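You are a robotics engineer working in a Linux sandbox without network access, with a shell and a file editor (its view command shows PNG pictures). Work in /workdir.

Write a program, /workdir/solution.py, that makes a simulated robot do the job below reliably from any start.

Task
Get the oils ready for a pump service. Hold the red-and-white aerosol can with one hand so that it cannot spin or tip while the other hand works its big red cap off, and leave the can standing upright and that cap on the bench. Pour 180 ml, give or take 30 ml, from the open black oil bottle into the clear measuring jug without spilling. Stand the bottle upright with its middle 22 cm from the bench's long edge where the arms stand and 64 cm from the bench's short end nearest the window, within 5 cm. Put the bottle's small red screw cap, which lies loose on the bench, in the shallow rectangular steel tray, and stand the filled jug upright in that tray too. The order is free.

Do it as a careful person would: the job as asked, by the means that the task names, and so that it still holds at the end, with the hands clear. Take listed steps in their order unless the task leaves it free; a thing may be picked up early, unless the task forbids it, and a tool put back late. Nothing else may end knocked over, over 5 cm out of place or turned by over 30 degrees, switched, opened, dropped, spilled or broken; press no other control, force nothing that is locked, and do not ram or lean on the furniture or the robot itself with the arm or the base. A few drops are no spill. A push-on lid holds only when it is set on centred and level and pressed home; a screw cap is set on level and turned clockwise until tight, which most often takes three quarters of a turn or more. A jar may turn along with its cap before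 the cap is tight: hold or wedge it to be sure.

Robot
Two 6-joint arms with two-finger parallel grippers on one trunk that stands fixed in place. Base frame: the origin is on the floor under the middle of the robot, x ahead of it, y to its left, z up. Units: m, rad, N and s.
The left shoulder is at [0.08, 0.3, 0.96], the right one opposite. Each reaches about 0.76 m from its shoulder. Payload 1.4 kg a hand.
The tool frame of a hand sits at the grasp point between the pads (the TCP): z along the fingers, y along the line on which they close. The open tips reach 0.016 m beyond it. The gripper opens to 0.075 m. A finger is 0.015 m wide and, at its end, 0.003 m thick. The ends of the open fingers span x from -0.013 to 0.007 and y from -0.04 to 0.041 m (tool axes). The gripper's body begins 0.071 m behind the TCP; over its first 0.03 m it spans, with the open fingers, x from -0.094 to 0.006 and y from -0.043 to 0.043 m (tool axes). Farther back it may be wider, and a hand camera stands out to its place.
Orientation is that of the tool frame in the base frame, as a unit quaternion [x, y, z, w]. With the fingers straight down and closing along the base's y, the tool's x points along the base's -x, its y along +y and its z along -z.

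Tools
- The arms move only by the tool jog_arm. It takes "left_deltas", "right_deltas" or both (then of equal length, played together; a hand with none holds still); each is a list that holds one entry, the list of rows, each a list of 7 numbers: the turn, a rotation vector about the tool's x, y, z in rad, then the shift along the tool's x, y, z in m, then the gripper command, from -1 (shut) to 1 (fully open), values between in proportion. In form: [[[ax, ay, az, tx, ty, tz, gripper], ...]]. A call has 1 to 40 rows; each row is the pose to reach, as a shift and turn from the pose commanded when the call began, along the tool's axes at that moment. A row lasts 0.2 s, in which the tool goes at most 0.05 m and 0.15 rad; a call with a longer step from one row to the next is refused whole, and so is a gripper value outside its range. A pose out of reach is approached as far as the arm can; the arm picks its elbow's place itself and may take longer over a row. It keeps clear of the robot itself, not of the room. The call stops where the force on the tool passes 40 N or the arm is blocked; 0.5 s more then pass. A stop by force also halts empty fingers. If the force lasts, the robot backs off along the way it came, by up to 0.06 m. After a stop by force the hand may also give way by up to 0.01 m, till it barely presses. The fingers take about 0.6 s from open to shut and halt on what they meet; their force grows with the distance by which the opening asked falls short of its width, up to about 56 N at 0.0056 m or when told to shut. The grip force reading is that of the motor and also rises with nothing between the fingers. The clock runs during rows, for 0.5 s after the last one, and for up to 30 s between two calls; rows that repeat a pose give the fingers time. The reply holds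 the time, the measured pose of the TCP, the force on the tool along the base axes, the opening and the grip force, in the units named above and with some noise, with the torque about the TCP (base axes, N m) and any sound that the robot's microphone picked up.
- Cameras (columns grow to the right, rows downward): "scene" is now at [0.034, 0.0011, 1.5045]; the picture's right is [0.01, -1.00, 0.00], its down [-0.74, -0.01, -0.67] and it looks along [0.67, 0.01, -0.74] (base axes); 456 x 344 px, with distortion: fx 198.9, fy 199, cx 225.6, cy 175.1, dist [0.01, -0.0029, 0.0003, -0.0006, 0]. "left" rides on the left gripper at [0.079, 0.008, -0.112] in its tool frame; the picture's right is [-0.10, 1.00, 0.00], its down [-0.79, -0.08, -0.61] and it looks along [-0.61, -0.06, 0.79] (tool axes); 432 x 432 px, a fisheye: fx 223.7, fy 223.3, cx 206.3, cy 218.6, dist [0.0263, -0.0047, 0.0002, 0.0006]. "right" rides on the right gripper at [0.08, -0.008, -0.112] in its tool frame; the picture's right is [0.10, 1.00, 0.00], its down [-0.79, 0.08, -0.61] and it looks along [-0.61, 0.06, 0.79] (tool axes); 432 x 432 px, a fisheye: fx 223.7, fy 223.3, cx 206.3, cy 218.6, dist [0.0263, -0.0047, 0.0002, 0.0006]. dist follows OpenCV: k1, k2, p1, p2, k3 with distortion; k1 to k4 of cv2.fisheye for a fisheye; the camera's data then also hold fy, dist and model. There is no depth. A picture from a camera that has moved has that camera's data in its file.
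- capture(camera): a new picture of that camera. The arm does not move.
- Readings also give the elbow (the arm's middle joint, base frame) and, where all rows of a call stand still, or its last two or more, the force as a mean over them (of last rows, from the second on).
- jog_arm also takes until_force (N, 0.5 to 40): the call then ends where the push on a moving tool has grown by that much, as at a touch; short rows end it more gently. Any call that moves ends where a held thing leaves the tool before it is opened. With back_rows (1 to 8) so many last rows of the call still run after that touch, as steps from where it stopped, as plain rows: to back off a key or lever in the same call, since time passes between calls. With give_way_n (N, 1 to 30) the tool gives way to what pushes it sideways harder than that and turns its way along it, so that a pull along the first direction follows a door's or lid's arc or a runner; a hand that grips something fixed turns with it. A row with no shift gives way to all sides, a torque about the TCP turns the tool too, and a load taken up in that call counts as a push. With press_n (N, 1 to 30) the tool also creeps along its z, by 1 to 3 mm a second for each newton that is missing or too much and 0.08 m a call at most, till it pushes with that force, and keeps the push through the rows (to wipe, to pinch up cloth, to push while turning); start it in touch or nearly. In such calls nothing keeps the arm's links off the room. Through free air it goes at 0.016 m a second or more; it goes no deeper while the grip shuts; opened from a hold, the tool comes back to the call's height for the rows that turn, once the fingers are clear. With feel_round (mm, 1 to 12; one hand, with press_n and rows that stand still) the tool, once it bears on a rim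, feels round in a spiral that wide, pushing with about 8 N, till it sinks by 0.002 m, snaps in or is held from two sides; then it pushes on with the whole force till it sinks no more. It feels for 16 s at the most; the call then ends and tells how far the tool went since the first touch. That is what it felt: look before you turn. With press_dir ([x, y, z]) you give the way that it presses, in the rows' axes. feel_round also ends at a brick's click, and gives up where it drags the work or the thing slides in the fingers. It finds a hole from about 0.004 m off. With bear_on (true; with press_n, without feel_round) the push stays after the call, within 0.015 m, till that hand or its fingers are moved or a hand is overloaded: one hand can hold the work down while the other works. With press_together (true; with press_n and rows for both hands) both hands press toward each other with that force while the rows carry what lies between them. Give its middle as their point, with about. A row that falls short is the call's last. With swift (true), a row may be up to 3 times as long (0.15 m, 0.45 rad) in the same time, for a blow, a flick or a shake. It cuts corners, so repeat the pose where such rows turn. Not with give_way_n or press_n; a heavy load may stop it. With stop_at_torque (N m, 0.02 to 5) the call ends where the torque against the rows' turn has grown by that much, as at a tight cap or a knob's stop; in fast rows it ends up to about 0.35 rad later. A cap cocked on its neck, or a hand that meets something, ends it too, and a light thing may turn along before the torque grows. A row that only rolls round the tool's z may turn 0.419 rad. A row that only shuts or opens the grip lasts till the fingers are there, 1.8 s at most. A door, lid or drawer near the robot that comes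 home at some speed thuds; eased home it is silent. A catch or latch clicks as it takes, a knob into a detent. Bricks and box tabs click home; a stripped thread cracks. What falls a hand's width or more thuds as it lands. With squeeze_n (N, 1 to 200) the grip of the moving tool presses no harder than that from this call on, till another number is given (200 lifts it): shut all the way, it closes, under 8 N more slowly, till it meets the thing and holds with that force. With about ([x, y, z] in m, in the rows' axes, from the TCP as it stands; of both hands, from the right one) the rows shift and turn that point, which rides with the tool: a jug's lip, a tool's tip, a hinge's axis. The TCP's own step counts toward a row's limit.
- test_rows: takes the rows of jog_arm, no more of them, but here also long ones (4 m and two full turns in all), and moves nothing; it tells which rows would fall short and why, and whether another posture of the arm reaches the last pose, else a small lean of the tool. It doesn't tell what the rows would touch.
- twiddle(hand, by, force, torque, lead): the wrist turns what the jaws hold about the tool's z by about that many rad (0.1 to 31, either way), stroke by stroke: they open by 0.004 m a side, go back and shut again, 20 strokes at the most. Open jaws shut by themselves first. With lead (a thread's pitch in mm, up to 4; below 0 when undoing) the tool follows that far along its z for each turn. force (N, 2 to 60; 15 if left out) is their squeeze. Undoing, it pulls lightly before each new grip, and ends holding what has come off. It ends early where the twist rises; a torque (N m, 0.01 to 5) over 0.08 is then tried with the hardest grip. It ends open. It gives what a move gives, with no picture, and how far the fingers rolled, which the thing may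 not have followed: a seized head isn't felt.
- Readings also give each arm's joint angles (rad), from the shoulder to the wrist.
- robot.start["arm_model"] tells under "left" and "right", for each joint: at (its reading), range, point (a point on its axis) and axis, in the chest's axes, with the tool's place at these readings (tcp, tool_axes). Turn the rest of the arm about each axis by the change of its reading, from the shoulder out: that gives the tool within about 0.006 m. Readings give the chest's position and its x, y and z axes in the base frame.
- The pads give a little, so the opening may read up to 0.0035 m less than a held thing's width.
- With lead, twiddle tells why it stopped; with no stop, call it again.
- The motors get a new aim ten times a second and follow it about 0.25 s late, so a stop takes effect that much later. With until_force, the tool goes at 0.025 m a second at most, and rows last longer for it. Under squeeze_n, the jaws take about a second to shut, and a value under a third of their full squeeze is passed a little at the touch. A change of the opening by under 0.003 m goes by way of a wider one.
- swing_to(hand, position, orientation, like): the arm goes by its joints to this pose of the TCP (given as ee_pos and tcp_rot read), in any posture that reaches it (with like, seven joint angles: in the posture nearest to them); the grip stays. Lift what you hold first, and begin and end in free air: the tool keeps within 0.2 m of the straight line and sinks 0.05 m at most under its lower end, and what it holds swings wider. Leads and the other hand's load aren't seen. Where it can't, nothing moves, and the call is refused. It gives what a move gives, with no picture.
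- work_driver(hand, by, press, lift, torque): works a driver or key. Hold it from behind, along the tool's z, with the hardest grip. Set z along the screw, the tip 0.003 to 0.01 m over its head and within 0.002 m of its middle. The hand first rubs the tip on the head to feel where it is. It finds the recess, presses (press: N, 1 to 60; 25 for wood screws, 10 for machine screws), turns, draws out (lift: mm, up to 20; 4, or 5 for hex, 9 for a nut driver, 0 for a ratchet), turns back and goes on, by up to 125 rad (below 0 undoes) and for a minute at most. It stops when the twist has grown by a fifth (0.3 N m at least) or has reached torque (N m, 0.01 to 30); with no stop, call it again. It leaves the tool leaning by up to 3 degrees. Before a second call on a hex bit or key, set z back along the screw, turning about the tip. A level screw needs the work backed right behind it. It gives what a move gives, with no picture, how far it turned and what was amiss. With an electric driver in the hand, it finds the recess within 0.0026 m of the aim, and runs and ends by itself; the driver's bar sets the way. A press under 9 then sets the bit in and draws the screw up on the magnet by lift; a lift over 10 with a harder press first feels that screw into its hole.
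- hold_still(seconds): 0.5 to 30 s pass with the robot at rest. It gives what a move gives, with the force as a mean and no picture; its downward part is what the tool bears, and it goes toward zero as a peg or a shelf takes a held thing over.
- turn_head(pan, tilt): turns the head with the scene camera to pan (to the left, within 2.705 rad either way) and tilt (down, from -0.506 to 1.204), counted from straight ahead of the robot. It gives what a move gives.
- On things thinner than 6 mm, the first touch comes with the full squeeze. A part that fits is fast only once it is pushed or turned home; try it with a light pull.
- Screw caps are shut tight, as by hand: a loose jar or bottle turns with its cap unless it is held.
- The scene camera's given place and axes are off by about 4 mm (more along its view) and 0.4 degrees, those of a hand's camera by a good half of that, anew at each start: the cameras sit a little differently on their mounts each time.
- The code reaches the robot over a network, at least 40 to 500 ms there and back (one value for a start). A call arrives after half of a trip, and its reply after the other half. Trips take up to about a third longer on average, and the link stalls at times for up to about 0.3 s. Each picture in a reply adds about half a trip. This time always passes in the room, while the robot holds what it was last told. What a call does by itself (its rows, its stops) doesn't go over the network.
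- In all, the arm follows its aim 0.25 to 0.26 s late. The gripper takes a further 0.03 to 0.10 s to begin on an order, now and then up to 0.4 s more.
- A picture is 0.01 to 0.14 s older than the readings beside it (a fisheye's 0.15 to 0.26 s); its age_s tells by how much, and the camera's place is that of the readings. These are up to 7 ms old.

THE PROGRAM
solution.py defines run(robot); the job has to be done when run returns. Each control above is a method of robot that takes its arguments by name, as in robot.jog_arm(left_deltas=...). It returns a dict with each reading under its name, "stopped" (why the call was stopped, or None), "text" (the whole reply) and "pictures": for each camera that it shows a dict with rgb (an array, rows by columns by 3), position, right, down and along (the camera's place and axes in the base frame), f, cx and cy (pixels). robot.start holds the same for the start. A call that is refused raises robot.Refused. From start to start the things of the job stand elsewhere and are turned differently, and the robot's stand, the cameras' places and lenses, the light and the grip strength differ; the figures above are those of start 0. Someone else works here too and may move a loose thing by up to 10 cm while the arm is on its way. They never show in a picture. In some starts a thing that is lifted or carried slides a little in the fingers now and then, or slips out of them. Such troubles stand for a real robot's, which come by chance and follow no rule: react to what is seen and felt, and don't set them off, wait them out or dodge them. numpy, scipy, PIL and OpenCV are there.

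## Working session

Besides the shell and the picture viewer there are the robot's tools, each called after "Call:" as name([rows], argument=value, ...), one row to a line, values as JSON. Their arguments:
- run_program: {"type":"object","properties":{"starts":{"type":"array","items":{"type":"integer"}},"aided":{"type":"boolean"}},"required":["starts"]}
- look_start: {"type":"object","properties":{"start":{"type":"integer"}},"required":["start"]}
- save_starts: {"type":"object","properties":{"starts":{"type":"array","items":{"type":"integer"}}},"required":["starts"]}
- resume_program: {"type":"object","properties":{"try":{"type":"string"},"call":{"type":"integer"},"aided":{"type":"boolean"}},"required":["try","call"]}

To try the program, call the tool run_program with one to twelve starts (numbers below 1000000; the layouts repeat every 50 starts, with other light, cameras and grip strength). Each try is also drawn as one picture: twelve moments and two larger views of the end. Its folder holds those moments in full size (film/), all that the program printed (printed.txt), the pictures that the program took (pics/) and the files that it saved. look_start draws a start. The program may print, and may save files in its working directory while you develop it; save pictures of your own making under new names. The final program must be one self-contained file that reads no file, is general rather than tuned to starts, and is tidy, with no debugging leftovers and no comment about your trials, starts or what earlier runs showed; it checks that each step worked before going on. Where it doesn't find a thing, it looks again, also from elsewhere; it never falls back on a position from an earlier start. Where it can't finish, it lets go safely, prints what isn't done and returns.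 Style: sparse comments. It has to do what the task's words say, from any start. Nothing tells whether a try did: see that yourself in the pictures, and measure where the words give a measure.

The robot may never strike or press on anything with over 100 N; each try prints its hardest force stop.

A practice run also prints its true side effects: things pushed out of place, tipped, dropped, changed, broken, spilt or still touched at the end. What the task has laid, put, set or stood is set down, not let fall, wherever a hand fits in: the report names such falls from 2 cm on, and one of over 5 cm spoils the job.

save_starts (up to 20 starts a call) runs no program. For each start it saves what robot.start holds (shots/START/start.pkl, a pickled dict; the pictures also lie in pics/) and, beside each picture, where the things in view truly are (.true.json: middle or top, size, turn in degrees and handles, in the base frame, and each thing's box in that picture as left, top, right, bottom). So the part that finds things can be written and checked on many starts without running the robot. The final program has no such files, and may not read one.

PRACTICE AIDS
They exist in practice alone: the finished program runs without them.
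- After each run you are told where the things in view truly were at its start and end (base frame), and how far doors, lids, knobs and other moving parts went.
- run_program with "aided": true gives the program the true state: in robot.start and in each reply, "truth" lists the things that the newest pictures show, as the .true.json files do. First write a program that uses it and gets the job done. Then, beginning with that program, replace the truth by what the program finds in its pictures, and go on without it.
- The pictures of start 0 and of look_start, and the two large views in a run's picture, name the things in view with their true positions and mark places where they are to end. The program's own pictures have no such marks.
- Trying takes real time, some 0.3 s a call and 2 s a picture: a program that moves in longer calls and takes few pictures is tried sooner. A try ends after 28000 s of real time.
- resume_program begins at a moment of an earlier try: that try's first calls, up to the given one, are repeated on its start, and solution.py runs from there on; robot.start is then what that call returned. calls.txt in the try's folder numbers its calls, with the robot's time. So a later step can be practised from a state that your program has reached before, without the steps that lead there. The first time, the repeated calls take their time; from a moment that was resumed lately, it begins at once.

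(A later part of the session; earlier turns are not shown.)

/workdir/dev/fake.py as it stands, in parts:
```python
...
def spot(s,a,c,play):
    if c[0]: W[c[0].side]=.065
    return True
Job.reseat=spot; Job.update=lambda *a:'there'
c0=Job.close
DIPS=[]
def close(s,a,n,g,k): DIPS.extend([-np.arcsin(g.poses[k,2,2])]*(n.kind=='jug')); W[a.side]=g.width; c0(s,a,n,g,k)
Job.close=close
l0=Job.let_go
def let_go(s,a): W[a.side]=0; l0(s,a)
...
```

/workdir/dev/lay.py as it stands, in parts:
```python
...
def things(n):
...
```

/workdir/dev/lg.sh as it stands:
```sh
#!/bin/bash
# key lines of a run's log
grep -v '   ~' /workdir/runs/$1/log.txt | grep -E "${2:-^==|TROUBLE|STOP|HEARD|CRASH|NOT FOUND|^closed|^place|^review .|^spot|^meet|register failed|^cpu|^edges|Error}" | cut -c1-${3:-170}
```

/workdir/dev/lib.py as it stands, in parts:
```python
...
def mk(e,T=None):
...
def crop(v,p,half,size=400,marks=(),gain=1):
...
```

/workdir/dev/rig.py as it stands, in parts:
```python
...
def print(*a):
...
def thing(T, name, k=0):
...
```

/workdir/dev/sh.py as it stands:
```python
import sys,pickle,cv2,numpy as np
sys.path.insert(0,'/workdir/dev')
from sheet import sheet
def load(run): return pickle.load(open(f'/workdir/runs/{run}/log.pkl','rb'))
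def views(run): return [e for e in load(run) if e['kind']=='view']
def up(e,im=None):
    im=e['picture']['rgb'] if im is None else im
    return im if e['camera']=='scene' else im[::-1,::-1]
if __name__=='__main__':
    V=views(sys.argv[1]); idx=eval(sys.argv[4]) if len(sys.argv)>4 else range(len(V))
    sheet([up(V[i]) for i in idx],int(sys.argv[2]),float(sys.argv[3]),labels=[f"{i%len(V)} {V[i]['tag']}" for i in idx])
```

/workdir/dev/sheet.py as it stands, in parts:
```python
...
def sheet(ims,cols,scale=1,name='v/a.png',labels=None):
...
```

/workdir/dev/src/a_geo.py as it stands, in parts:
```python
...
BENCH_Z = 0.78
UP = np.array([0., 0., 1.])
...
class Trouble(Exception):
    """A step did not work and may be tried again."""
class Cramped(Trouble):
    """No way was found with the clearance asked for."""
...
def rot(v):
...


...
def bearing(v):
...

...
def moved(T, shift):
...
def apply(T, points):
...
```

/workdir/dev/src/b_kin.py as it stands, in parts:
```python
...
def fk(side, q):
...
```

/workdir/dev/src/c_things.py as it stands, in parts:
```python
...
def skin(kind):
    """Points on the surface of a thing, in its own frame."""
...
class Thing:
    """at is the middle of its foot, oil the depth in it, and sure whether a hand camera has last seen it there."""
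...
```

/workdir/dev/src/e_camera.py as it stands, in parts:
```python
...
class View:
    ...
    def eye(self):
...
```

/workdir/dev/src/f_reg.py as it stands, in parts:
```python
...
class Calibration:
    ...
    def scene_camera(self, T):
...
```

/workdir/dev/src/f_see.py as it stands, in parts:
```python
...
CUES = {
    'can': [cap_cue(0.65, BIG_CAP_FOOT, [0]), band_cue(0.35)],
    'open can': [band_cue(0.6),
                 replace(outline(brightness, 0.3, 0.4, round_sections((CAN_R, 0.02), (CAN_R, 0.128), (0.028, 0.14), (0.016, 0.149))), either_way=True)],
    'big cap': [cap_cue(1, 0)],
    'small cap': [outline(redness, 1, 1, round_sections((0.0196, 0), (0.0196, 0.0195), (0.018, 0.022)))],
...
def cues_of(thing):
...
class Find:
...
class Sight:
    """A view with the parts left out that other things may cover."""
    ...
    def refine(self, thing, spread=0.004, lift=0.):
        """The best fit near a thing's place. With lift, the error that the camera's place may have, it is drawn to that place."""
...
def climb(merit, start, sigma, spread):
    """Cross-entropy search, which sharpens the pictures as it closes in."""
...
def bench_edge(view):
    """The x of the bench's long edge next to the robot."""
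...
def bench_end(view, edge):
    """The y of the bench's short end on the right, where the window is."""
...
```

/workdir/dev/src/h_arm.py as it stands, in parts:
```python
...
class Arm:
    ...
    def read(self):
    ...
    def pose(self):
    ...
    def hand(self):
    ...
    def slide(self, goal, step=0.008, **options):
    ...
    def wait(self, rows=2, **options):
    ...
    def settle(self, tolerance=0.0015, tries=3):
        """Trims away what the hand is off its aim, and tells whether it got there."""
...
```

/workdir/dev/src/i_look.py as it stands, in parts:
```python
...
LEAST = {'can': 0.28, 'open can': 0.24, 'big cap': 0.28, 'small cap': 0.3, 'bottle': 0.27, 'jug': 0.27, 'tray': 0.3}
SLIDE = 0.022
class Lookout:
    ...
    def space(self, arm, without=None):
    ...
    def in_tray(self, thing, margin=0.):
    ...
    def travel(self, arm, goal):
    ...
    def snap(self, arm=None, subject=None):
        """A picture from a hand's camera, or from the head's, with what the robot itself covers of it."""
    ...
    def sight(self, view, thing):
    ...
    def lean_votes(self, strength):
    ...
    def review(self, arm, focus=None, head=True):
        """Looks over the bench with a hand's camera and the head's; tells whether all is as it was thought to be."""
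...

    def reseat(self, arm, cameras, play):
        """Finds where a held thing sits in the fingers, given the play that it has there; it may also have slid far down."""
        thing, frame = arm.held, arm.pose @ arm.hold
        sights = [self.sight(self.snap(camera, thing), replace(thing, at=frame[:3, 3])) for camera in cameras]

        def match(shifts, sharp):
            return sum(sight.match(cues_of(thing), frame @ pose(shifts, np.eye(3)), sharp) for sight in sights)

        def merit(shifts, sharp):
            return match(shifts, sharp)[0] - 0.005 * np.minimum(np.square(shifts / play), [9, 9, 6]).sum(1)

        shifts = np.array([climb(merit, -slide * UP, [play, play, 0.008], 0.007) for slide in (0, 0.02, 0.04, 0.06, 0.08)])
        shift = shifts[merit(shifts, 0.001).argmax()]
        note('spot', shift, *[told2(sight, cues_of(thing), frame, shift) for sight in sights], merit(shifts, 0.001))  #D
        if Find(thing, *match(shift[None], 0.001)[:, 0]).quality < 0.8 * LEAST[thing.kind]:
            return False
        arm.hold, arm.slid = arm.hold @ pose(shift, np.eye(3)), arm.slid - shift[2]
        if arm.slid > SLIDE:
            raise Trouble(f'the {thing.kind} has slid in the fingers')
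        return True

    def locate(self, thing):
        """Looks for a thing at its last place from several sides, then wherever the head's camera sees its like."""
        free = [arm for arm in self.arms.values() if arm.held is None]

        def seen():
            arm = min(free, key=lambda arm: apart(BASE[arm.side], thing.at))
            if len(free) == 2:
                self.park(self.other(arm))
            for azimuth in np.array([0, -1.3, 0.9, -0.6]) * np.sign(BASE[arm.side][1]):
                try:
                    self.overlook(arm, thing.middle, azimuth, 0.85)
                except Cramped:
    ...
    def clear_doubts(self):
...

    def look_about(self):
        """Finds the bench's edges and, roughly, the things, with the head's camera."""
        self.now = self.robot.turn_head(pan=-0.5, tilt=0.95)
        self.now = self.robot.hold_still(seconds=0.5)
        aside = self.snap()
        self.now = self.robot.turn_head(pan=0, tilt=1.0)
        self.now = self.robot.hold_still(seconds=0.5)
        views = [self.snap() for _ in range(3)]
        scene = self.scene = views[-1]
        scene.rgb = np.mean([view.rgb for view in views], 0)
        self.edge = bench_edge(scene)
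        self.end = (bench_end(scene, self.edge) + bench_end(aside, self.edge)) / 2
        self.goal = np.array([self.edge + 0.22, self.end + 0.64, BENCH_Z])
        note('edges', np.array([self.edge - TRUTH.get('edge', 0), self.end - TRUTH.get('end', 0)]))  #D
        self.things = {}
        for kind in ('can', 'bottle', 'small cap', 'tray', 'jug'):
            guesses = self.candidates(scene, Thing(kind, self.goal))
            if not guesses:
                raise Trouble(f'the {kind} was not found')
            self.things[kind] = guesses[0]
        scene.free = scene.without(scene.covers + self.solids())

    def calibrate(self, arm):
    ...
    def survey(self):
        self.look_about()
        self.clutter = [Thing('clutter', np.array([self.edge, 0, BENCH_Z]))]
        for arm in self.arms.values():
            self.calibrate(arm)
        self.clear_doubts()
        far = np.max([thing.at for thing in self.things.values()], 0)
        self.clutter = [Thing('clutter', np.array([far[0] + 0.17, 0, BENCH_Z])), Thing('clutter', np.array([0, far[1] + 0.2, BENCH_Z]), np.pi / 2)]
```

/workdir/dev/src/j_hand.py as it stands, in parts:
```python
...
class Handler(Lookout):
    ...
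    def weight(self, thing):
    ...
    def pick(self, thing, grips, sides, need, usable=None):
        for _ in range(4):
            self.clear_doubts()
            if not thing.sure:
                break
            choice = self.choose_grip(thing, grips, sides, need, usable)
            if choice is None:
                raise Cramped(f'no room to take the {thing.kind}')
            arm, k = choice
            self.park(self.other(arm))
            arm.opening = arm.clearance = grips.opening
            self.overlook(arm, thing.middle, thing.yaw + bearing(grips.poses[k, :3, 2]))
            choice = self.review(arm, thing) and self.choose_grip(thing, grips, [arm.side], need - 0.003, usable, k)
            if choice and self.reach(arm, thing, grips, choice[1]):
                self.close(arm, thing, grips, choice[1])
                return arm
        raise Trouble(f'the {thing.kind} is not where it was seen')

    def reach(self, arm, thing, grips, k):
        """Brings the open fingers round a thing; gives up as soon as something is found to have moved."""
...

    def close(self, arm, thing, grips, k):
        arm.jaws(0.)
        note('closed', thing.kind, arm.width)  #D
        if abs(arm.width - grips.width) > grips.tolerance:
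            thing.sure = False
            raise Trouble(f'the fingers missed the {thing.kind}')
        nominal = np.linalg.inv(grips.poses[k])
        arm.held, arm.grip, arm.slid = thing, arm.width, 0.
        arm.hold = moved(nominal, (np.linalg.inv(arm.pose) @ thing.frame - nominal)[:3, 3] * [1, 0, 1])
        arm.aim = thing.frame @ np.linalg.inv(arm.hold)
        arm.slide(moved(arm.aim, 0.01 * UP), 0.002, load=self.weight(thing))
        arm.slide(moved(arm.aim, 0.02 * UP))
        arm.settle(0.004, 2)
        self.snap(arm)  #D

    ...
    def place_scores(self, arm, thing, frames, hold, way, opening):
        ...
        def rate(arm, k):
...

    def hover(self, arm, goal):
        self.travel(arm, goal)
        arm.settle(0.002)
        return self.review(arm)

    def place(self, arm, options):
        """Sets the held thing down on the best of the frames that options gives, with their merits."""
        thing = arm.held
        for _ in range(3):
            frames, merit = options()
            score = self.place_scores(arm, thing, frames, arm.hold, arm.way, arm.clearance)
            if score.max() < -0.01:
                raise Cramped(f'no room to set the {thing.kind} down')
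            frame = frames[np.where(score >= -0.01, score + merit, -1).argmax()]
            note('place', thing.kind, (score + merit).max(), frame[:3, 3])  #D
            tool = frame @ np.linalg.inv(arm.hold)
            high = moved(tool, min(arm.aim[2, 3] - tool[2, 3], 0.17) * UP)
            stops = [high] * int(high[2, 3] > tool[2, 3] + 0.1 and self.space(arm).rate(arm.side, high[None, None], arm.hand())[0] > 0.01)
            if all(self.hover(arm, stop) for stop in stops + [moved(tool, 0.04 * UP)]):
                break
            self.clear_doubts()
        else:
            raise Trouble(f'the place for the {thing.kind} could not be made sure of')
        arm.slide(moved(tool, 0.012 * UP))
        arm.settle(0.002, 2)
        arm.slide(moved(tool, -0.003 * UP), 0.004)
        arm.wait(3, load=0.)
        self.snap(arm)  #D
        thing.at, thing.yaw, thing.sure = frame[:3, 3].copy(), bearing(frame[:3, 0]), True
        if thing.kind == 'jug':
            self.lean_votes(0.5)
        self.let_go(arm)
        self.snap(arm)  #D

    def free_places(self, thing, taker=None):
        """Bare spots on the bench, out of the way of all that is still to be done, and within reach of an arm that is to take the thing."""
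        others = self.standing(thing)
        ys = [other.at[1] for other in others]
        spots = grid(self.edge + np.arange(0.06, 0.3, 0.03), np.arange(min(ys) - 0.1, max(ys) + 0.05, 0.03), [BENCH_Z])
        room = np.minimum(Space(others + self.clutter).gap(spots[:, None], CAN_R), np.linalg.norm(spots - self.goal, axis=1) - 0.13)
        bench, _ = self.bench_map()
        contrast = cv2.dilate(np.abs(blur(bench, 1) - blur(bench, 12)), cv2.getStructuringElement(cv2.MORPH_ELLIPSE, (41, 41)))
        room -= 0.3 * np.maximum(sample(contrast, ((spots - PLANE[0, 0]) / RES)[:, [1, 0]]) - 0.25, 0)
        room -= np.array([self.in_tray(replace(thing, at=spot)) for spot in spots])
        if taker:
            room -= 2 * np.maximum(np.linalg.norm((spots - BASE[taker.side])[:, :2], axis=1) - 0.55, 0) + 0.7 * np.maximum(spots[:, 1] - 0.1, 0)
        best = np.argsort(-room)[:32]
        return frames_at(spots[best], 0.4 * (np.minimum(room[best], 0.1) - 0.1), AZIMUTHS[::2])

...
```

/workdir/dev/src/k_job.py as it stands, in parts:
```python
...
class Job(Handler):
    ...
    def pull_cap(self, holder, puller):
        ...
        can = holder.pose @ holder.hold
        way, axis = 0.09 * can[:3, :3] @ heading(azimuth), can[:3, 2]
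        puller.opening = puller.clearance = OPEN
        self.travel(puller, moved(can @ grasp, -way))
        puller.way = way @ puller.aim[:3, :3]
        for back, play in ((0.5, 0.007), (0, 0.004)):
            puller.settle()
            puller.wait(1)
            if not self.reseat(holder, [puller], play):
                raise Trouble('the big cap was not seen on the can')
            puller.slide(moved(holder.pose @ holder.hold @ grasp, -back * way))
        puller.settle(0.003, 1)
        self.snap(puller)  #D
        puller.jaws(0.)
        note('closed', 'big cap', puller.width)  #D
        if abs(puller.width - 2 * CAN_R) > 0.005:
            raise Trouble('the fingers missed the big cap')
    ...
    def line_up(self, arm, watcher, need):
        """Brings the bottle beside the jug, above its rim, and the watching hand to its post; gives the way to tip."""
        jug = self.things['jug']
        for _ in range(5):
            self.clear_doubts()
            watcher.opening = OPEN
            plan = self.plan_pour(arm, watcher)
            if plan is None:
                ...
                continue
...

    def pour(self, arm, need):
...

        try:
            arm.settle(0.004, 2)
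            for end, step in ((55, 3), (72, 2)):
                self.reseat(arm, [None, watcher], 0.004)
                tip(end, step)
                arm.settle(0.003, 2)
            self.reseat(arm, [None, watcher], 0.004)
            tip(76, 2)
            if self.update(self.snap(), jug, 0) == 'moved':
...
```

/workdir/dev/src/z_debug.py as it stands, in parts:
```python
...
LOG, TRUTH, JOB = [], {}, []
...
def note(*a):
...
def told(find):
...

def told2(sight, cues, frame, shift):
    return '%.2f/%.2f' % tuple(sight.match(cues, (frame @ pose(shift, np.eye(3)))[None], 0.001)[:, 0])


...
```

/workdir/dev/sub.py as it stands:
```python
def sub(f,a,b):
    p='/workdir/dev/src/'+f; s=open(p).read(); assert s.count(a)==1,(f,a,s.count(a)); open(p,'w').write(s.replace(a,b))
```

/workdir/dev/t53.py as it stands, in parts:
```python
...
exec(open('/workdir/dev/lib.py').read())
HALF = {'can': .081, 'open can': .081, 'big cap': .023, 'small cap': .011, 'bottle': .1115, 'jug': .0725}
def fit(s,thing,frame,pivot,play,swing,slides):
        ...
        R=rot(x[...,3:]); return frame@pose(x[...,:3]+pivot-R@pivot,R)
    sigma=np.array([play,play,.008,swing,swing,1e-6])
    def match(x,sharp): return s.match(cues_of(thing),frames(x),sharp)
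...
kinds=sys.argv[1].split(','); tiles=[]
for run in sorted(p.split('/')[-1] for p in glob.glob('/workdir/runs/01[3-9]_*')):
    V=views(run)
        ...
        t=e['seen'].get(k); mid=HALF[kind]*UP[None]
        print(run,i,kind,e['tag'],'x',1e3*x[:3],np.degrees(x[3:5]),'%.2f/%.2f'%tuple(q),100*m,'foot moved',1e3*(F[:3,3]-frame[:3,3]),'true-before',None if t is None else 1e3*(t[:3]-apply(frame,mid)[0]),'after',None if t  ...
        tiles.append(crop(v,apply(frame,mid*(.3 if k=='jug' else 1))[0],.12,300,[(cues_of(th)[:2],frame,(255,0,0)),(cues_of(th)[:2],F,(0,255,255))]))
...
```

```bash
cd /workdir; export OMP_NUM_THREADS=1 OPENBLAS_NUM_THREADS=1; cat > dev/t54.py <<'E'
exec(open('/workdir/dev/t53.py').read().split('kinds=')[0].replace("[play,play,.008,","[play,play,.002,"))
tiles=[]
for run in sorted(p.split('/')[-1] for p in glob.glob('/workdir/runs/01[3-9]_*')):
    V=views(run)
    for i,e in enumerate(V):
        c=e['camera']
        if c=='scene' or e['arms'][c]['held'] not in ('jug','small cap') or not e['tag'].endswith('review') or run=='014_start1': continue
        a=e['arms'][c]; k=a['held']
        frame=fk(c,a['q'])@a['hold']; v=mk(e); th=Thing(k,frame[:3,3],oil=e['things'][k][3] if len(e['things'][k])>3 else .024*(k=='jug'))
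        F=frame
        if k=='jug': x,q,m,F=fit(Sight(v,[]),th,frame,np.linalg.inv(a['hold'])[:3,3],.001,.06,(0,))
        tr=Thing('tray',e['things']['tray'][1].copy(),e['things']['tray'][2]); t=e['truth']['tray']; tj=e['truth'][k]
        P=skin(k); out=[]
        for cov in ([],[apply(F,P[P[:,2]<.036])]):
            f=Sight(v,cov).refine(tr,.006,.004); out+=['%.2f/%.2f'%(f.quality,f.share),1e3*(f.thing.at+.011*UP-t[:3])]
        print(run,i,k,'tray before',1e3*(tr.at+.011*UP-t[:3]),*out,'| held',1e3*(apply(F,HALF[k]*UP[None])[0]-tj[:3]),np.degrees(x[3:5]) if k=='jug' else '')
        tiles.append(crop(v,tr.at,.13,400,[(CUES['tray'][1:],tr.frame,(255,0,0)),(CUES['tray'][1:],f.thing.frame,(0,255,255))]))
sheet(tiles[-12:],4,1)
E
python dev/t54.py
```

```text
013_start0 79 small cap tray before [-8.4  2.1  0. ] 0.77/0.45 [-12.4   6.6  -0.5] 0.77/0.39 [-11.    8.   -0.6] | held [-8.8 11.6 -4.2] 
013_start0 90 jug tray before [-9.7  2.7  0. ] 0.33/0.61 [-9.3  4.4  3.6] 0.31/0.16 [-8.1  4.7  1.2] | held [-5.1  9.4  0.5] [-0.9  0.8]
013_start2 92 small cap tray before [ 2.5 -4.   0. ] 0.76/0.47 [ 5.4 -5.4  1.3] 0.82/0.43 [ 5.6 -4.7  1.2] | held [ 6.9 -2.7 -2.2] 
013_start2 103 jug tray before [ 2.5 -4.   0. ] 0.38/0.56 [ 9.6 -4.4 -2.7] 0.25/0.19 [ 8.4 -4.1 -2. ] | held [ 9.8 -4.1 -0.8] [-0.7 -0.6]
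014_start0 76 small cap tray before [-8.6  1.7  0. ] 0.76/0.45 [-12.5   5.3  -0.8] 0.73/0.39 [-12.3   5.8  -0.8] | held [-9.5 10.5 -3.9] 
014_start0 87 jug tray before [-9.4  2.2  0. ] 0.50/0.50 [-8.9  1.6  0.6] 0.32/0.13 [-9.   3.7  2.1] | held [-6.2 -1.   0.3] [1.7 0.3]
015_start1 17 small cap tray before [-11.5  -4.9   0. ] 0.74/0.48 [-20.2  -2.    0.7] 0.82/0.40 [-18.7   2.2   0.7] | held [-14.6   4.   -1.5] 
015_start1 143 jug tray before [-14.6  -3.6   0. ] 0.58/0.82 [-14.3   1.5   1.8] 0.79/0.51 [-14.2   1.6   1.5] | held [-15.3  -1.5   1.1] [-1.8 -2. ]
015_start36 18 small cap tray before [-8.2  1.8  0. ] 0.74/0.93 [-11.9   9.7   0.3] 0.81/0.85 [-11.9  10.    0.4] | held [-13.    9.3   1.3] 
015_start36 167 jug tray before [-12.7   0.9   0. ] 0.39/0.48 [-13.2   7.3   2.9] 0.24/0.14 [-13.4   7.1   3.1] | held [-16.6   8.3  -1.2] [ 1.6 -2.1]
015_start52 18 small cap tray before [4.6 1.6 0. ] 0.76/0.43 [ 2.8 -2.3  4.3] 0.78/0.38 [ 3.5 -0.4  4.3] | held [5.2 1.  3. ] 
015_start52 89 jug tray before [4.6 1.2 0. ] 0.50/0.51 [6.2 2.3 4.1] 0.43/0.20 [7.1 1.1 2.4] | held [10.4  0.5  0.6] [-1.9  2.6]
016_start36 35 small cap tray before [-9.7  3.   0. ] 0.73/0.93 [-13.6   7.4   0.8] 0.81/0.83 [-13.5   7.4   0.8] | held [-15.9   7.4   2. ] 
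016_start36 110 jug tray before [-10.5   0.3   0. ] 0.58/0.40 [-10.5   3.5   4.6] 0.27/0.12 [-8.8  0.3 -0.8] | held [-10.   10.9   0.9] [ 4.7 -8.3]
016_start55 18 small cap tray before [-0.9 -0.4  0. ] 0.62/0.90 [-4.4  3.1  2.6] 0.69/0.81 [-4.5  3.   2.6] | held [ 1.6  6.  -0.9] 
016_start55 112 jug tray before [-4.2  2.1  0. ] 0.40/0.56 [-8.1  9.   9. ] 0.39/0.30 [-3.  10.8  0.5] | held [-3.6  2.8 -5.6] [-3.5 -8.3]
```

View /workdir/v/a.png

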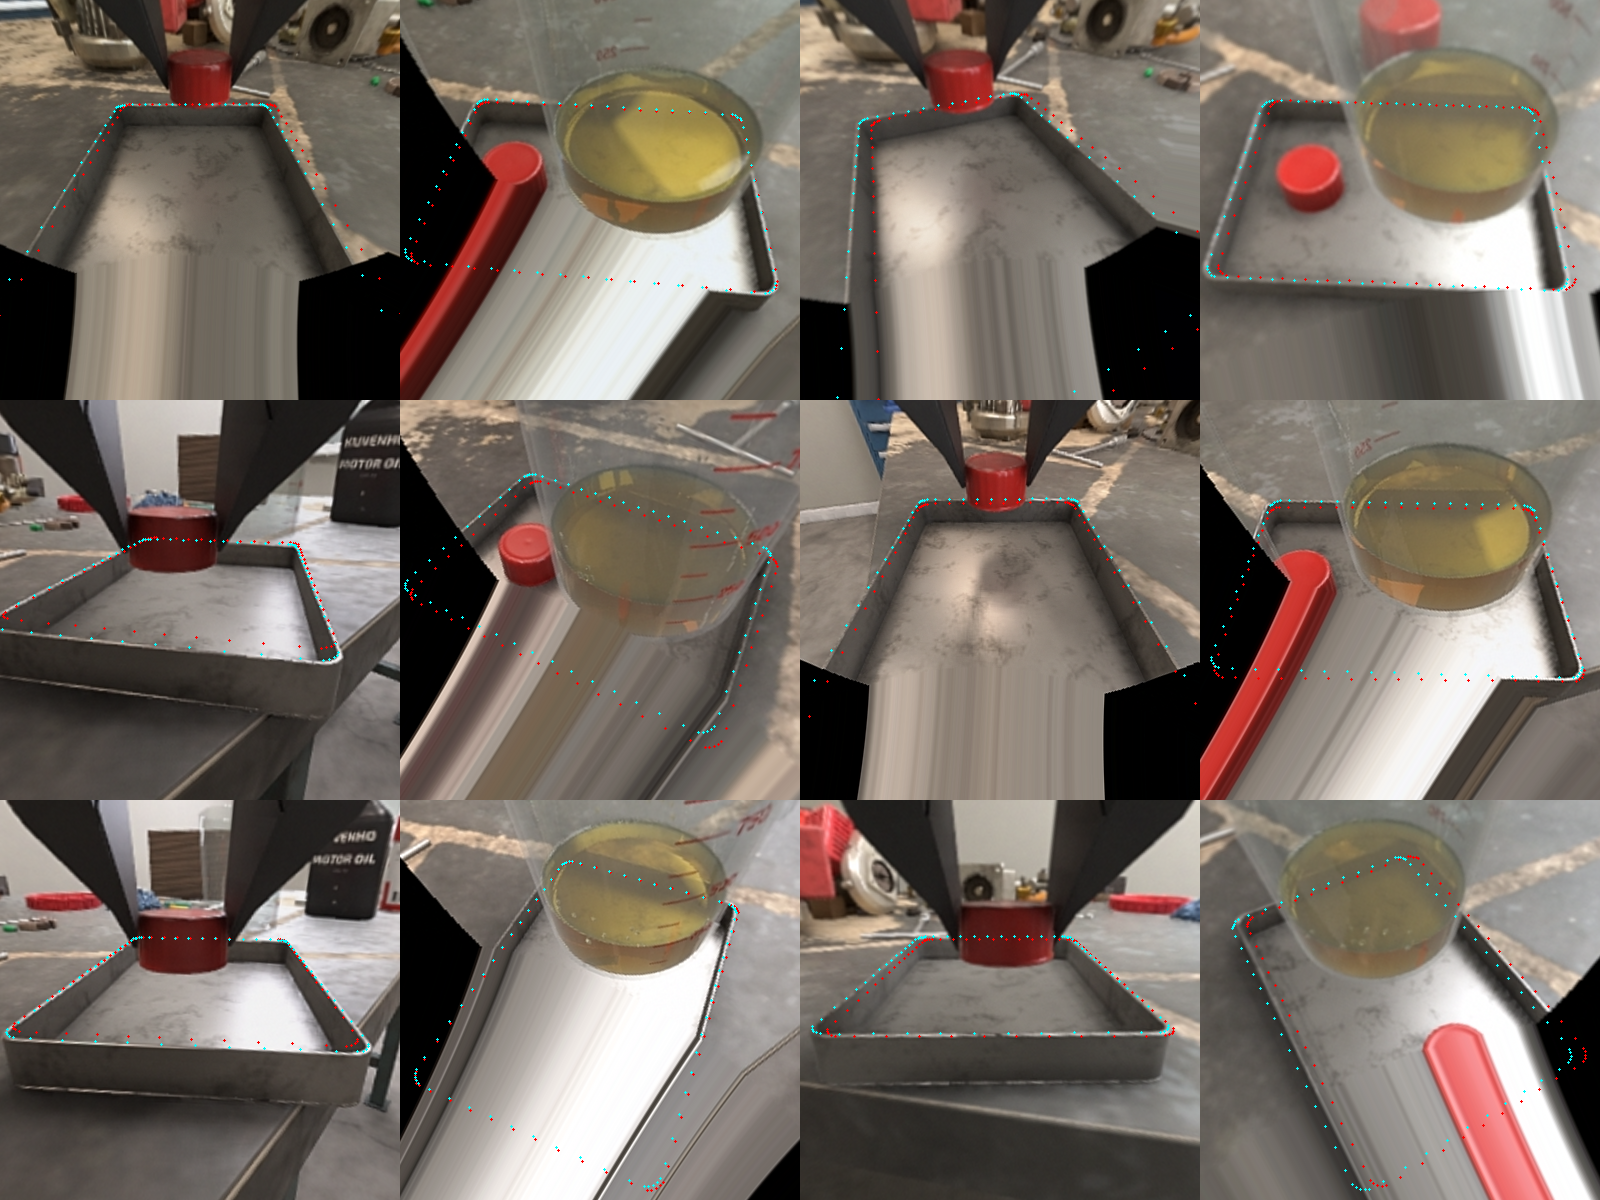

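```bash
cd /workdir; export OMP_NUM_THREADS=1 OPENBLAS_NUM_THREADS=1; python - <<'E'
import sys; sys.path.insert(0,'dev')
from sub import sub
s=open('dev/src/i_look.py').read()
a=s.index('    def reseat('); b=s.index('    def locate(')
s=s[:a]+'''    def reseat(self, arm, cameras, play):
        """Finds how a held thing sits in the fingers, where it has some play and may have slid or swung; tells whether it was seen."""
        thing, frame, pinch = arm.held, arm.pose @ arm.hold, np.linalg.inv(arm.hold)[:3, 3]
        sights = [self.sight(self.snap(camera, thing), replace(thing, at=frame[:3, 3])) for camera in cameras]
        hanging = thing.kind == 'jug'
        sigma = np.array([0.001, 0.001, 0.002, 0.06, 0.06] if hanging else [play, play, 0.008, 0.001, 0.001])

        def seats(x):
            R = rot(np.c_[x[:, 3:], np.zeros(len(x))])
            return pose(x[:, :3] + pinch - R @ pinch, R)

        def match(x, sharp):
            return sum(sight.match(cues_of(thing), frame @ seats(x), sharp) for sight in sights)

        def merit(x, sharp):
            return match(x, sharp)[0] - 0.005 * np.minimum(np.square(x / sigma), [9, 9, 6, 9, 9]).sum(1)

        fits = np.array([climb(merit, [0, 0, -slide, 0, 0], sigma, 0.007) for slide in ([0] if hanging else np.linspace(0, 0.08, 5))])
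        best = fits[[merit(fits, 0.001).argmax()]]
        note('spot', thing.kind, best[0], *[told2(sight, cues_of(thing), frame @ seats(best)) for sight in sights], merit(fits, 0.001))  #D
        if Find(thing, *match(best, 0.001)[:, 0]).quality < 0.7 * LEAST[thing.kind]:
            return False
        arm.hold, arm.slid = arm.hold @ seats(best)[0], arm.slid - best[0, 2]
        return True

    def check_hold(self, arm, cameras, play):
        seen = self.reseat(arm, cameras, play)
        if arm.slid > SLIDE:
            raise Trouble(f'the {arm.held.kind} has slid in the fingers')
        return seen

'''+s[b:]
open('dev/src/i_look.py','w').write(s)
sub('z_debug.py','''def told2(sight, cues, frame, shift):
    return '%.2f/%.2f' % tuple(sight.match(cues, (frame @ pose(shift, np.eye(3)))[None], 0.001)[:, 0])''','''def told2(sight, cues, frames):
    return '%.2f/%.2f' % tuple(sight.match(cues, frames, 0.001)[:, 0])''')
s=open('dev/src/k_job.py').read().replace('self.reseat(','self.check_hold('); open('dev/src/k_job.py','w').write(s)
# edges
sub('i_look.py','''        aside = self.snap()
''','''        self.aside = self.snap()
''')
sub('i_look.py','''        self.edge = bench_edge(scene)
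        self.end = (bench_end(scene, self.edge) + bench_end(aside, self.edge)) / 2
        self.goal = np.array([self.edge + 0.22, self.end + 0.64, BENCH_Z])
        note('edges', np.array([self.edge - TRUTH.get('edge', 0), self.end - TRUTH.get('end', 0)]))  #D
''','''        self.measure_bench()
''')
sub('i_look.py','''    def look_about(self):
''','''    def measure_bench(self):
        views = self.scene, self.aside
        for view in views:
            view.T = self.calibration.scene_camera(view.read)
        self.edge = bench_edge(self.scene)
        self.end = np.mean([bench_end(view, self.edge) for view in views])
        self.goal = np.array([self.edge + 0.22, self.end + 0.64, BENCH_Z])
        note('edges', np.array([self.edge - TRUTH.get('edge', 0), self.end - TRUTH.get('end', 0)]))  #D

    def look_about(self):
''')
sub('i_look.py','''            self.calibrate(arm)
        self.clear_doubts()
''','''            self.calibrate(arm)
        self.measure_bench()
        self.clear_doubts()
''')
# pick: check the can after the lift
sub('j_hand.py','''        for _ in range(4):
            self.clear_doubts()
            if not thing.sure:''','''        for _ in range(5):
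            self.clear_doubts()
            if not thing.sure:''')
sub('j_hand.py','''            if choice and self.reach(arm, thing, grips, choice[1]):
                self.close(arm, thing, grips, choice[1])
                return arm
''','''            if choice and self.reach(arm, thing, grips, choice[1]) and self.lift(arm, thing, grips, choice[1]):
                return arm
''')
sub('j_hand.py','''    def close(self, arm, thing, grips, k):
''','''    def lift(self, arm, thing, grips, k):
        """Shuts the fingers and lifts a little. A can that slides is put down again before the fingers come onto its cap."""
''')
sub('j_hand.py','''        arm.settle(0.004, 2)
        self.snap(arm)  #D

''','''        arm.settle(0.004, 2)
        if thing.kind != 'can': self.snap(arm)  #D
        if thing.kind == 'can' and not (self.reseat(arm, [arm], 0.003) and arm.slid < 0.01):
            self.set_down(arm, thing.frame)
        return arm.held is thing

''')
s=open('dev/src/j_hand.py').read()
a=s.index('    def hover('); b=s.index('    def free_places(')
s=s[:a]+'''    def hover(self, arm, goal):
        """Goes to a pose above the place, and tells whether the bench and the held thing are as expected."""
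        thing, foot = arm.held, arm.hold[:3, 3]
        self.travel(arm, goal)
        arm.settle(0.002)
        if thing.oil or thing.kind not in ('jug', 'small cap'):
            self.reseat(arm, [arm], 0.004)
        return self.review(arm) and np.linalg.norm(arm.hold[:3, 3] - foot) < 0.012

    def place(self, arm, options):
        """Sets the held thing down on the best of the frames that options gives, with their merits."""
        thing, tray = arm.held, self.things['tray']
        for _ in range(4):
            frames, merit = options()
            score = self.place_scores(arm, thing, frames, arm.hold, arm.way, arm.clearance)
            if score.max() < -0.01:
                raise Cramped(f'no room to set the {thing.kind} down')
            frame = frames[np.where(score >= -0.01, score + merit, -1).argmax()]
            note('place', thing.kind, (score + merit).max(), frame[:3, 3])  #D
            tool = frame @ np.linalg.inv(arm.hold)
            high = moved(tool, min(arm.aim[2, 3] - tool[2, 3], 0.17) * UP)
            stops = [high] * int(high[2, 3] > tool[2, 3] + 0.1 and self.space(arm).rate(arm.side, high[None, None], arm.hand())[0] > 0.01)
            if all(self.hover(arm, stop) for stop in stops + [moved(tool, 0.04 * UP)]):
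                break
            self.clear_doubts()
        else:
            raise Trouble(f'the place for the {thing.kind} could not be made sure of')
        into_tray = self.in_tray(replace(thing, at=frame[:3, 3]))
        if into_tray:
            find = Sight(self.snap(arm)).refine(tray, 0.006, 0.004)
            note('   tray from above', told(find), find.thing.at - tray.at)  #D
            frame = moved(frame, (find.quality > LEAST['tray']) * np.clip(find.thing.at - tray.at, -0.008, 0.008) * [1, 1, 0])
            arm.slide(moved(frame @ np.linalg.inv(arm.hold), 0.035 * UP))
            arm.settle(0.002, 2)
        self.set_down(arm, frame, 0.011 if into_tray else np.inf)

    def set_down(self, arm, frame, most=np.inf):
        """Lowers the held thing onto a frame and lets go, unless it comes to rest more than a given height too high."""
        thing, tool = arm.held, frame @ np.linalg.inv(arm.hold)
        arm.slide(moved(tool, 0.012 * UP))
        arm.settle(0.002, 2 * (most == np.inf))
        arm.slide(moved(tool, -0.003 * UP), 0.004)
        arm.wait(3, load=0.)
        self.snap(arm)  #D
        if (arm.pose - arm.aim)[2, 3] > most:
            arm.slide(moved(tool, 0.045 * UP), 0.004, load=self.weight(thing))
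            raise Trouble(f'the {thing.kind} came down on something')
        thing.at, thing.yaw, thing.sure = frame[:3, 3].copy(), bearing(frame[:3, 0]), True
        if thing.kind == 'jug':
            self.lean_votes(0.5)
        self.let_go(arm)
        self.snap(arm)  #D

'''+s[b:]
open('dev/src/j_hand.py','w').write(s)
E
grep -n "def let_go" -A8 dev/src/j_hand.py; sed -i 's/c0=Job.close/c0=Job.lift/; s/; c0(s,a,n,g,k)/; return c0(s,a,n,g,k)/; s/^Job.close=close/Job.lift=close; Job.measure_bench=lambda s:0; Sight.refine=lambda s,t,*a:Find(t,.5,1)/; s/if c\[0\]: W/if c[0] and c[0] is not a: W/' dev/fake.py; dev/build.sh; python dev/fake.py "range(0,6)" a q
```

```text
105:    def let_go(self, arm):
106-        arm.held, arm.load = None, 0.
107-        arm.jaws(arm.clearance)
108-        way, arm.way = arm.way, None
109-        arm.slide(moved(arm.aim, -arm.aim[:3, :3] @ way), 0.012)
110-        arm.trim = np.zeros(6)
111-
112-    def place_scores(self, arm, thing, frames, hold, way, opening):
113-        tools, space = frames @ np.linalg.inv(hold), self.space(arm, thing)
0 ok; 1 ok; 2 ok; 3 ok; 4 ok+y+r; 5 ok; 
```

Call:
run_program(starts=[36,4,21], aided=true)

```text
start 36: the program ran to its end; ended at 588 s after 325 calls; force stops 0; side effects: none; picture: runs/017_start36/film.png
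truly, at the start (base frame, m): penetrating oil can middle [0.525, -0.289, 0.861], turned 76.0 degrees; motor oil bottle middle [0.589, -0.121, 0.891], turned 179.0 degrees; measuring jug middle [0.661, 0.078, 0.852], turned -89.0 degrees; front strip of the bench top [0.565, -0.09, 0.78], turned -90.0 degrees; lid middle [0.55, -0.03, 0.791], turned -90.0 degrees; steel parts tray middle [0.53, 0.349, 0.791], turned -56.0 degrees; steel parts tray top [0.53, 0.349, 0.782], turned -56.0 degrees; lid middle [0.525, -0.289, 0.933], turned 76.0 degrees; clutch rotor middle [0.675, 0.625, 0.84], turned to -0.0 degrees (shut 0.0, open 360.0); short T-spanner middle [0.794, 0.46, 0.786], turned 18.0 degrees
truly, at the end (base frame, m): penetrating oil can middle [0.521, -0.292, 0.861], turned 80.0 degrees; motor oil bottle middle [0.656, -0.174, 0.891], turned 150.0 degrees; measuring jug middle [0.556, 0.29, 0.854], turned -75.0 degrees; front strip of the bench top [0.565, -0.09, 0.78], turned -90.0 degrees; lid middle [0.507, 0.391, 0.792], turned -68.0 degrees; steel parts tray middle [0.538, 0.343, 0.791], turned -56.0 degrees; steel parts tray top [0.538, 0.343, 0.782], turned -56.0 degrees
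truly, parts that move: clutch rotor turns from 0 (shut) to 360 (open) degrees: -0 at the start, -0 to -0 on the way, -0 at the end; primer bulb slides from 0 (shut) to 6 (open) mm: -0 at the start, -0 to -0 on the way, -0 at the end; choke lever turns from 0 (shut) to 60 (open) degrees: 0 at the start, 0 to 0 on the way, 0 at the end; clutch drum turns from 0 (shut) to 360 (open) degrees: 0 at the start, 0 to 0 on the way, 0 at the end
The jug holds about 173 ml.

start 4: the program ran to its end; ended at 39 s after 20 calls; force stops 0; side effects: none; picture: runs/017_start4/film.png
truly, at the start (base frame, m): penetrating oil can middle [0.583, -0.255, 0.861], turned 109.0 degrees; motor oil bottle middle [0.599, -0.114, 0.891], turned 0.0 degrees; measuring jug middle [0.504, 0.027, 0.852], turned 5.0 degrees; front strip of the bench top [0.515, -0.14, 0.78], turned -90.0 degrees; lid middle [0.5, -0.08, 0.791], turned -90.0 degrees; steel parts tray middle [0.474, 0.222, 0.791], turned -170.0 degrees; steel parts tray top [0.474, 0.222, 0.782], turned -170.0 degrees; lid middle [0.583, -0.255, 0.933], turned 109.0 degrees; 24 mm spanner middle [0.68, -0.472, 0.787], turned -88.0 degrees; clutch rotor middle [0.625, 0.575, 0.84], turned to -0.0 degrees (shut 0.0, open 360.0); short T-spanner middle [0.744, 0.41, 0.786], turned 18.0 degrees; primer bulb middle [0.595, 0.638, 0.873], slid to -0.0 (shut 0.0, open 0.006); stripped engine middle [0.651, 0.597, 0.844], turned -90.0 degrees; choke lever middle [0.637, 0.671, 0.893], turned to 0.0 degrees (shut 0.0, open 60.0)
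truly, at the end (base frame, m): penetrating oil can middle [0.583, -0.255, 0.861], turned 109.0 degrees; motor oil bottle middle [0.599, -0.114, 0.891], turned 0.0 degrees; measuring jug middle [0.504, 0.027, 0.852], turned 5.0 degrees; front strip of the bench top [0.515, -0.14, 0.78], turned -90.0 degrees; lid middle [0.5, -0.08, 0.791], turned -90.0 degrees; steel parts tray middle [0.474, 0.222, 0.791], turned -170.0 degrees; steel parts tray top [0.474, 0.222, 0.782], turned -170.0 degrees
truly, parts that move: clutch rotor turns from 0 (shut) to 360 (open) degrees: -0 at the start, -0 to -0 on the way, -0 at the end; primer bulb slides from 0 (shut) to 6 (open) mm: -0 at the start, -0 to -0 on the way, -0 at the end; choke lever turns from 0 (shut) to 60 (open) degrees: 0 at the start, 0 to 0 on the way, 0 at the end
Nothing is done: the tray was not found.

start 21: the program ran to its end; ended at 964 s after 513 calls; force stops 0; side effects: none; picture: runs/017_start21/film.png
truly, at the start (base frame, m): penetrating oil can middle [0.413, -0.131, 0.861], turned -147.0 degrees; motor oil bottle middle [0.588, -0.103, 0.891], turned 94.0 degrees; measuring jug middle [0.488, 0.075, 0.852], turned -175.0 degrees; front strip of the bench top [0.415, -0.09, 0.78], turned -90.0 degrees; lid middle [0.4, -0.03, 0.791], turned -90.0 degrees; steel parts tray middle [0.405, 0.269, 0.791], turned -31.0 degrees; steel parts tray top [0.405, 0.269, 0.782], turned -31.0 degrees; lid middle [0.413, -0.131, 0.933], turned -147.0 degrees; 24 mm spanner middle [0.58, -0.422, 0.787], turned -88.0 degrees; short T-spanner middle [0.644, 0.46, 0.786], turned 18.0 degrees; clutch rotor middle [0.525, 0.625, 0.84], turned to -0.0 degrees (shut 0.0, open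 360.0); loose clutch middle [0.746, 0.271, 0.785], turned -90.0 degrees; stripped engine middle [0.551, 0.647, 0.844], turned -90.0 degrees; clutch drum middle [0.793, 0.414, 0.825], turned to 0.0 degrees (shut 0.0, open 360.0); long T-spanner middle [0.802, -0.064, 0.796], turned 16.0 degrees; 10 mm spanner middle [0.829, 0.283, 0.783], turned -92.0 degrees
truly, at the end (base frame, m): penetrating oil can middle [0.398, -0.129, 0.861], turned -147.0 degrees; motor oil bottle middle [0.529, -0.185, 0.891], turned 48.0 degrees; measuring jug middle [0.422, 0.272, 0.854], turned 129.0 degrees; front strip of the bench top [0.415, -0.09, 0.78], turned -90.0 degrees; lid middle [0.351, 0.303, 0.792], turned -97.0 degrees; steel parts tray middle [0.405, 0.269, 0.791], turned -31.0 degrees; steel parts tray top [0.405, 0.269, 0.782], turned -31.0 degrees; primer bulb middle [0.495, 0.688, 0.873], slid to -0.0 (shut 0.0, open 0.006); choke lever middle [0.537, 0.721, 0.893], turned to 0.0 degrees (shut 0.0, open 60.0); clutch rotor middle [0.525, 0.625, 0.84], turned to -0.0 degrees (shut 0.0, open 360.0); stripped engine middle [0.551, 0.647, 0.844], turned -90.0 degrees
truly, parts that move: clutch rotor turns from 0 (shut) to 360 (open) degrees: -0 at the start, -0 to -0 on the way, -0 at the end; clutch drum turns from 0 (shut) to 360 (open) degrees: 0 at the start, 0 to 0 on the way, 0 at the end; choke lever turns from 0 (shut) to 60 (open) degrees: 0 at the start, 0 to 0 on the way, 0 at the end; primer bulb slides from 0 (shut) to 6 (open) mm: -0 at the start, -0 to -0 on the way, -0 at the end
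The jug holds about 179 ml.
```

```bash
cd /workdir; export OMP_NUM_THREADS=1 OPENBLAS_NUM_THREADS=1; grep -v '   ~' runs/017_start4/log.txt | cut -c1-200 | head -12; echo; dev/lg.sh 017_start36 | grep -v "^spot" ; awk '/== stow_jug/{n++} n==1' runs/017_start36/log.txt | awk '/^closed jug/{p=1} p' | cut -c1-170 | head -40; python dev/sh.py 017_start4 2 2 "[0,3]"
```

```text
view 0 scene survey.look_about
view 1 scene survey.look_about
view 2 scene survey.look_about
view 3 scene survey.look_about
edges [13.8 -4.3]
candidates can 0.45/1.00<16 0 0> 0.26/1.00<37 729 0> 0.26/1.00<37 729 0> 0.26/1.00<37 729 0>
candidates bottle 0.52/1.00<15 -2 1 -6d> 0.52/1.00<15 -2 1 -6d> 0.52/1.00<15 -2 1 -6d> 0.51/1.00<16 -3 1 -9d>
candidates small cap 0.61/0.79<17 1 0> 0.61/0.79<17 1 0> 0.61/0.79<17 1 0> 0.34/1.00<244 636 0>
candidates tray 0.29/1.00<14 4 0 0d> 0.29/1.00<188 312 0 -71d> 0.26/1.00<222 258 0 -63d> 0.22/1.00<263 287 0 -9d>
TROUBLE the tray was not found (attempt survey look_about)
view 4 scene survey.look_about
view 5 scene survey.look_about

edges [5.3 4.4]
edges [-6.5 12.3]
== stow_cap
register failed
closed small cap 0.038
place small cap 0.007708 [490.4 399.7 782.0]
== uncap
closed can 0.0653
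meet 0.0265 [420.0 40.0 870.0] 0.15
closed big cap 0.0647
HEARD pop
place open can 0.04 [518.4 -287.0 780.0]
place open can 0.04 [518.4 -287.0 780.0]
place big cap 0.03122 [493.5 33.0 780.0]
== fill_jug
closed bottle 0.0571
== stand_bottle
place bottle 0.04 [653.5 -167.7 780.0]
== stow_jug
closed jug 0.0082
place jug 0.01699 [534.8 328.7 782.0]
TROUBLE the jug came down on something (attempt stow_jug stow place set_down)
cpu 73.09
closed jug 0.0082
   ~ l lift.slide 525.3 [599.6 66.7 911.3] e [5.4 -1.2 6.5 -0.5 -1.7 0.2] F (-8.3 0.9 -5.6) w 0.0081  
   ~ l lift.slide 526.6 [598.9 67.0 932.2] e [6.1 -1.5 5.6 -0.5 -1.7 0.4] F (-12.1 1.9 0.6) w 0.0041  
   ~ l settle.wait 527.6 [603.6 64.6 937.1] e [1.4 0.9 0.7 0.1 -0.5 0.0] F (-5.5 0.4 -4.9) w 0.0041  
view 98 left pick.lift (jug [8.2 -14.0 -17.4] tilt 4)
place jug 0.01699 [534.8 328.7 782.0]
   ~ l travel.follow 534 [501.9 281.3 950.1] e [0.1 -0.3 -0.3 0.1 -0.3 -0.1] F (0.1 -0.2 -1.1) w 0.0041  
view 99 left hover.reseat (jug [14.2 -14.2 -18.5] tilt 4)
spot jug [0.3 -0.2 -0.8 0.1 93.6] 0.13/0.60 [119.6]
view 100 left hover.review (jug [16.7 -18.2 -20.3] tilt 4)
   big cap 0.42/1.00<-5 3 0> shift [2.5 -0.7 0.0] trust 0
view 101 scene hover.review (jug [16.7 -18.2 -20.3] tilt 4)
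   far 0.28/1.00<-5 6 0>
   open can 0.29/1.00<-5 6 0> shift [-0.8 0.3 0.0] trust 0
   bottle 0.55/1.00<-7 8 1 8d> shift [-5.0 1.3 0.0] trust 0
   small cap 0.64/0.71<-11 4 1> shift [-0.6 -0.7 0.0] trust 0
review
view 102 left stow.place (jug [16.7 -18.2 -20.3] tilt 4)
   tray from above 0.26/0.35<-6 3 1 0d> [3.2 1.7 0.5]
   ~ l place.slide 536.9 [501.7 281.6 943.4] e [0.3 -0.2 2.2 0.1 -0.9 -0.3] F (1.2 -0.2 -2.9) w 0.0041  
   ~ l settle.wait 538 [501.8 281.9 942.5] e [0.1 -0.5 3.1 -0.1 -0.6 -0.5] F (3.5 0.6 -1.7) w 0.0041  
   ~ l settle.wait 539 [501.7 282.0 942.2] e [0.2 -0.6 3.4 -0.1 -0.3 -0.2] F (1.6 -0.5 -3.8) w 0.0041  
   ~ l set_down.slide 540.4 [502.5 282.7 928.5] e [-0.6 -1.3 -5.9 -0.1 0.9 -0.2] F (0.4 0 0.7) w 0.0042  
   ~ l set_down.slide 542 [507.9 283.2 926.7] e [-6.0 -1.8 -19.1 -0.5 3.1 -0.2] F (-3 0.1 4.2) w 0.0042  
   ~ l set_down.wait 543.2 [508.1 285.1 926.3] e [-6.1 -3.7 -18.7 -0.0 3.1 -0.5] F (-1.6 -0.2 7.7) w 0.0042  
view 103 left place.set_down (jug [18.8 -19.0 -14.1] tilt 4)
   ~ l set_down.slide 546.6 [501.1 282.1 956.4] e [0.9 -0.7 -0.8 0.3 0.6 0.2] F (0.6 0 -6.4) w 0.0042  
TROUBLE the jug came down on something (attempt stow_jug stow place set_down)
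   ~ l jaws.wait 548.3 [510.7 283.4 972.2] e [-9.6 -1.2 -15.8 -0.8 3.3 0.3] F (1.5 0.9 -1.9) w 0.0401  
   ~ l let_go.slide 550.1 [503.9 285.8 1049.7] e [-6.5 1.8 -28.7 -1.1 6.3 1.4] F (-0.2 -2.3 -1.9) w 0.0401  
   ~ l travel.follow 556.5 [211.2 593.2 1125.2] e [-4.6 -5.1 -5.4 -1.1 7.1 1.3] F (0.7 1.5 -1.2) w 0.0401  
overlook 0 0.27 0.8
   ~ r travel.follow 561.8 [456.9 -287.6 1002.7] e [-0.5 1.3 0.5 0.1 -0.1 0.6] F (-3.4 -1.5 -0.7) w 0.075  
   ~ r overlook.wait 562.6 [456.9 -287.6 1002.8] e [-0.5 1.3 0.4 0.1 -0.0 0.6] F (-4.3 -1.6 -1.9) w 0.075  
view 104 right seen.review
   match 0.5665
register [-0.3 1.3 1.0 0.1 -0.0 -0.2]
   far 0.30/1.00<-6 4 0>
   open can 0.30/1.00<-6 4 0> shift [-2.0 -1.8 0.0] trust 1
   bottle 0.49/0.62<-8 4 1 1d> shift [-5.1 -2.0 0.0] trust 0.5
```

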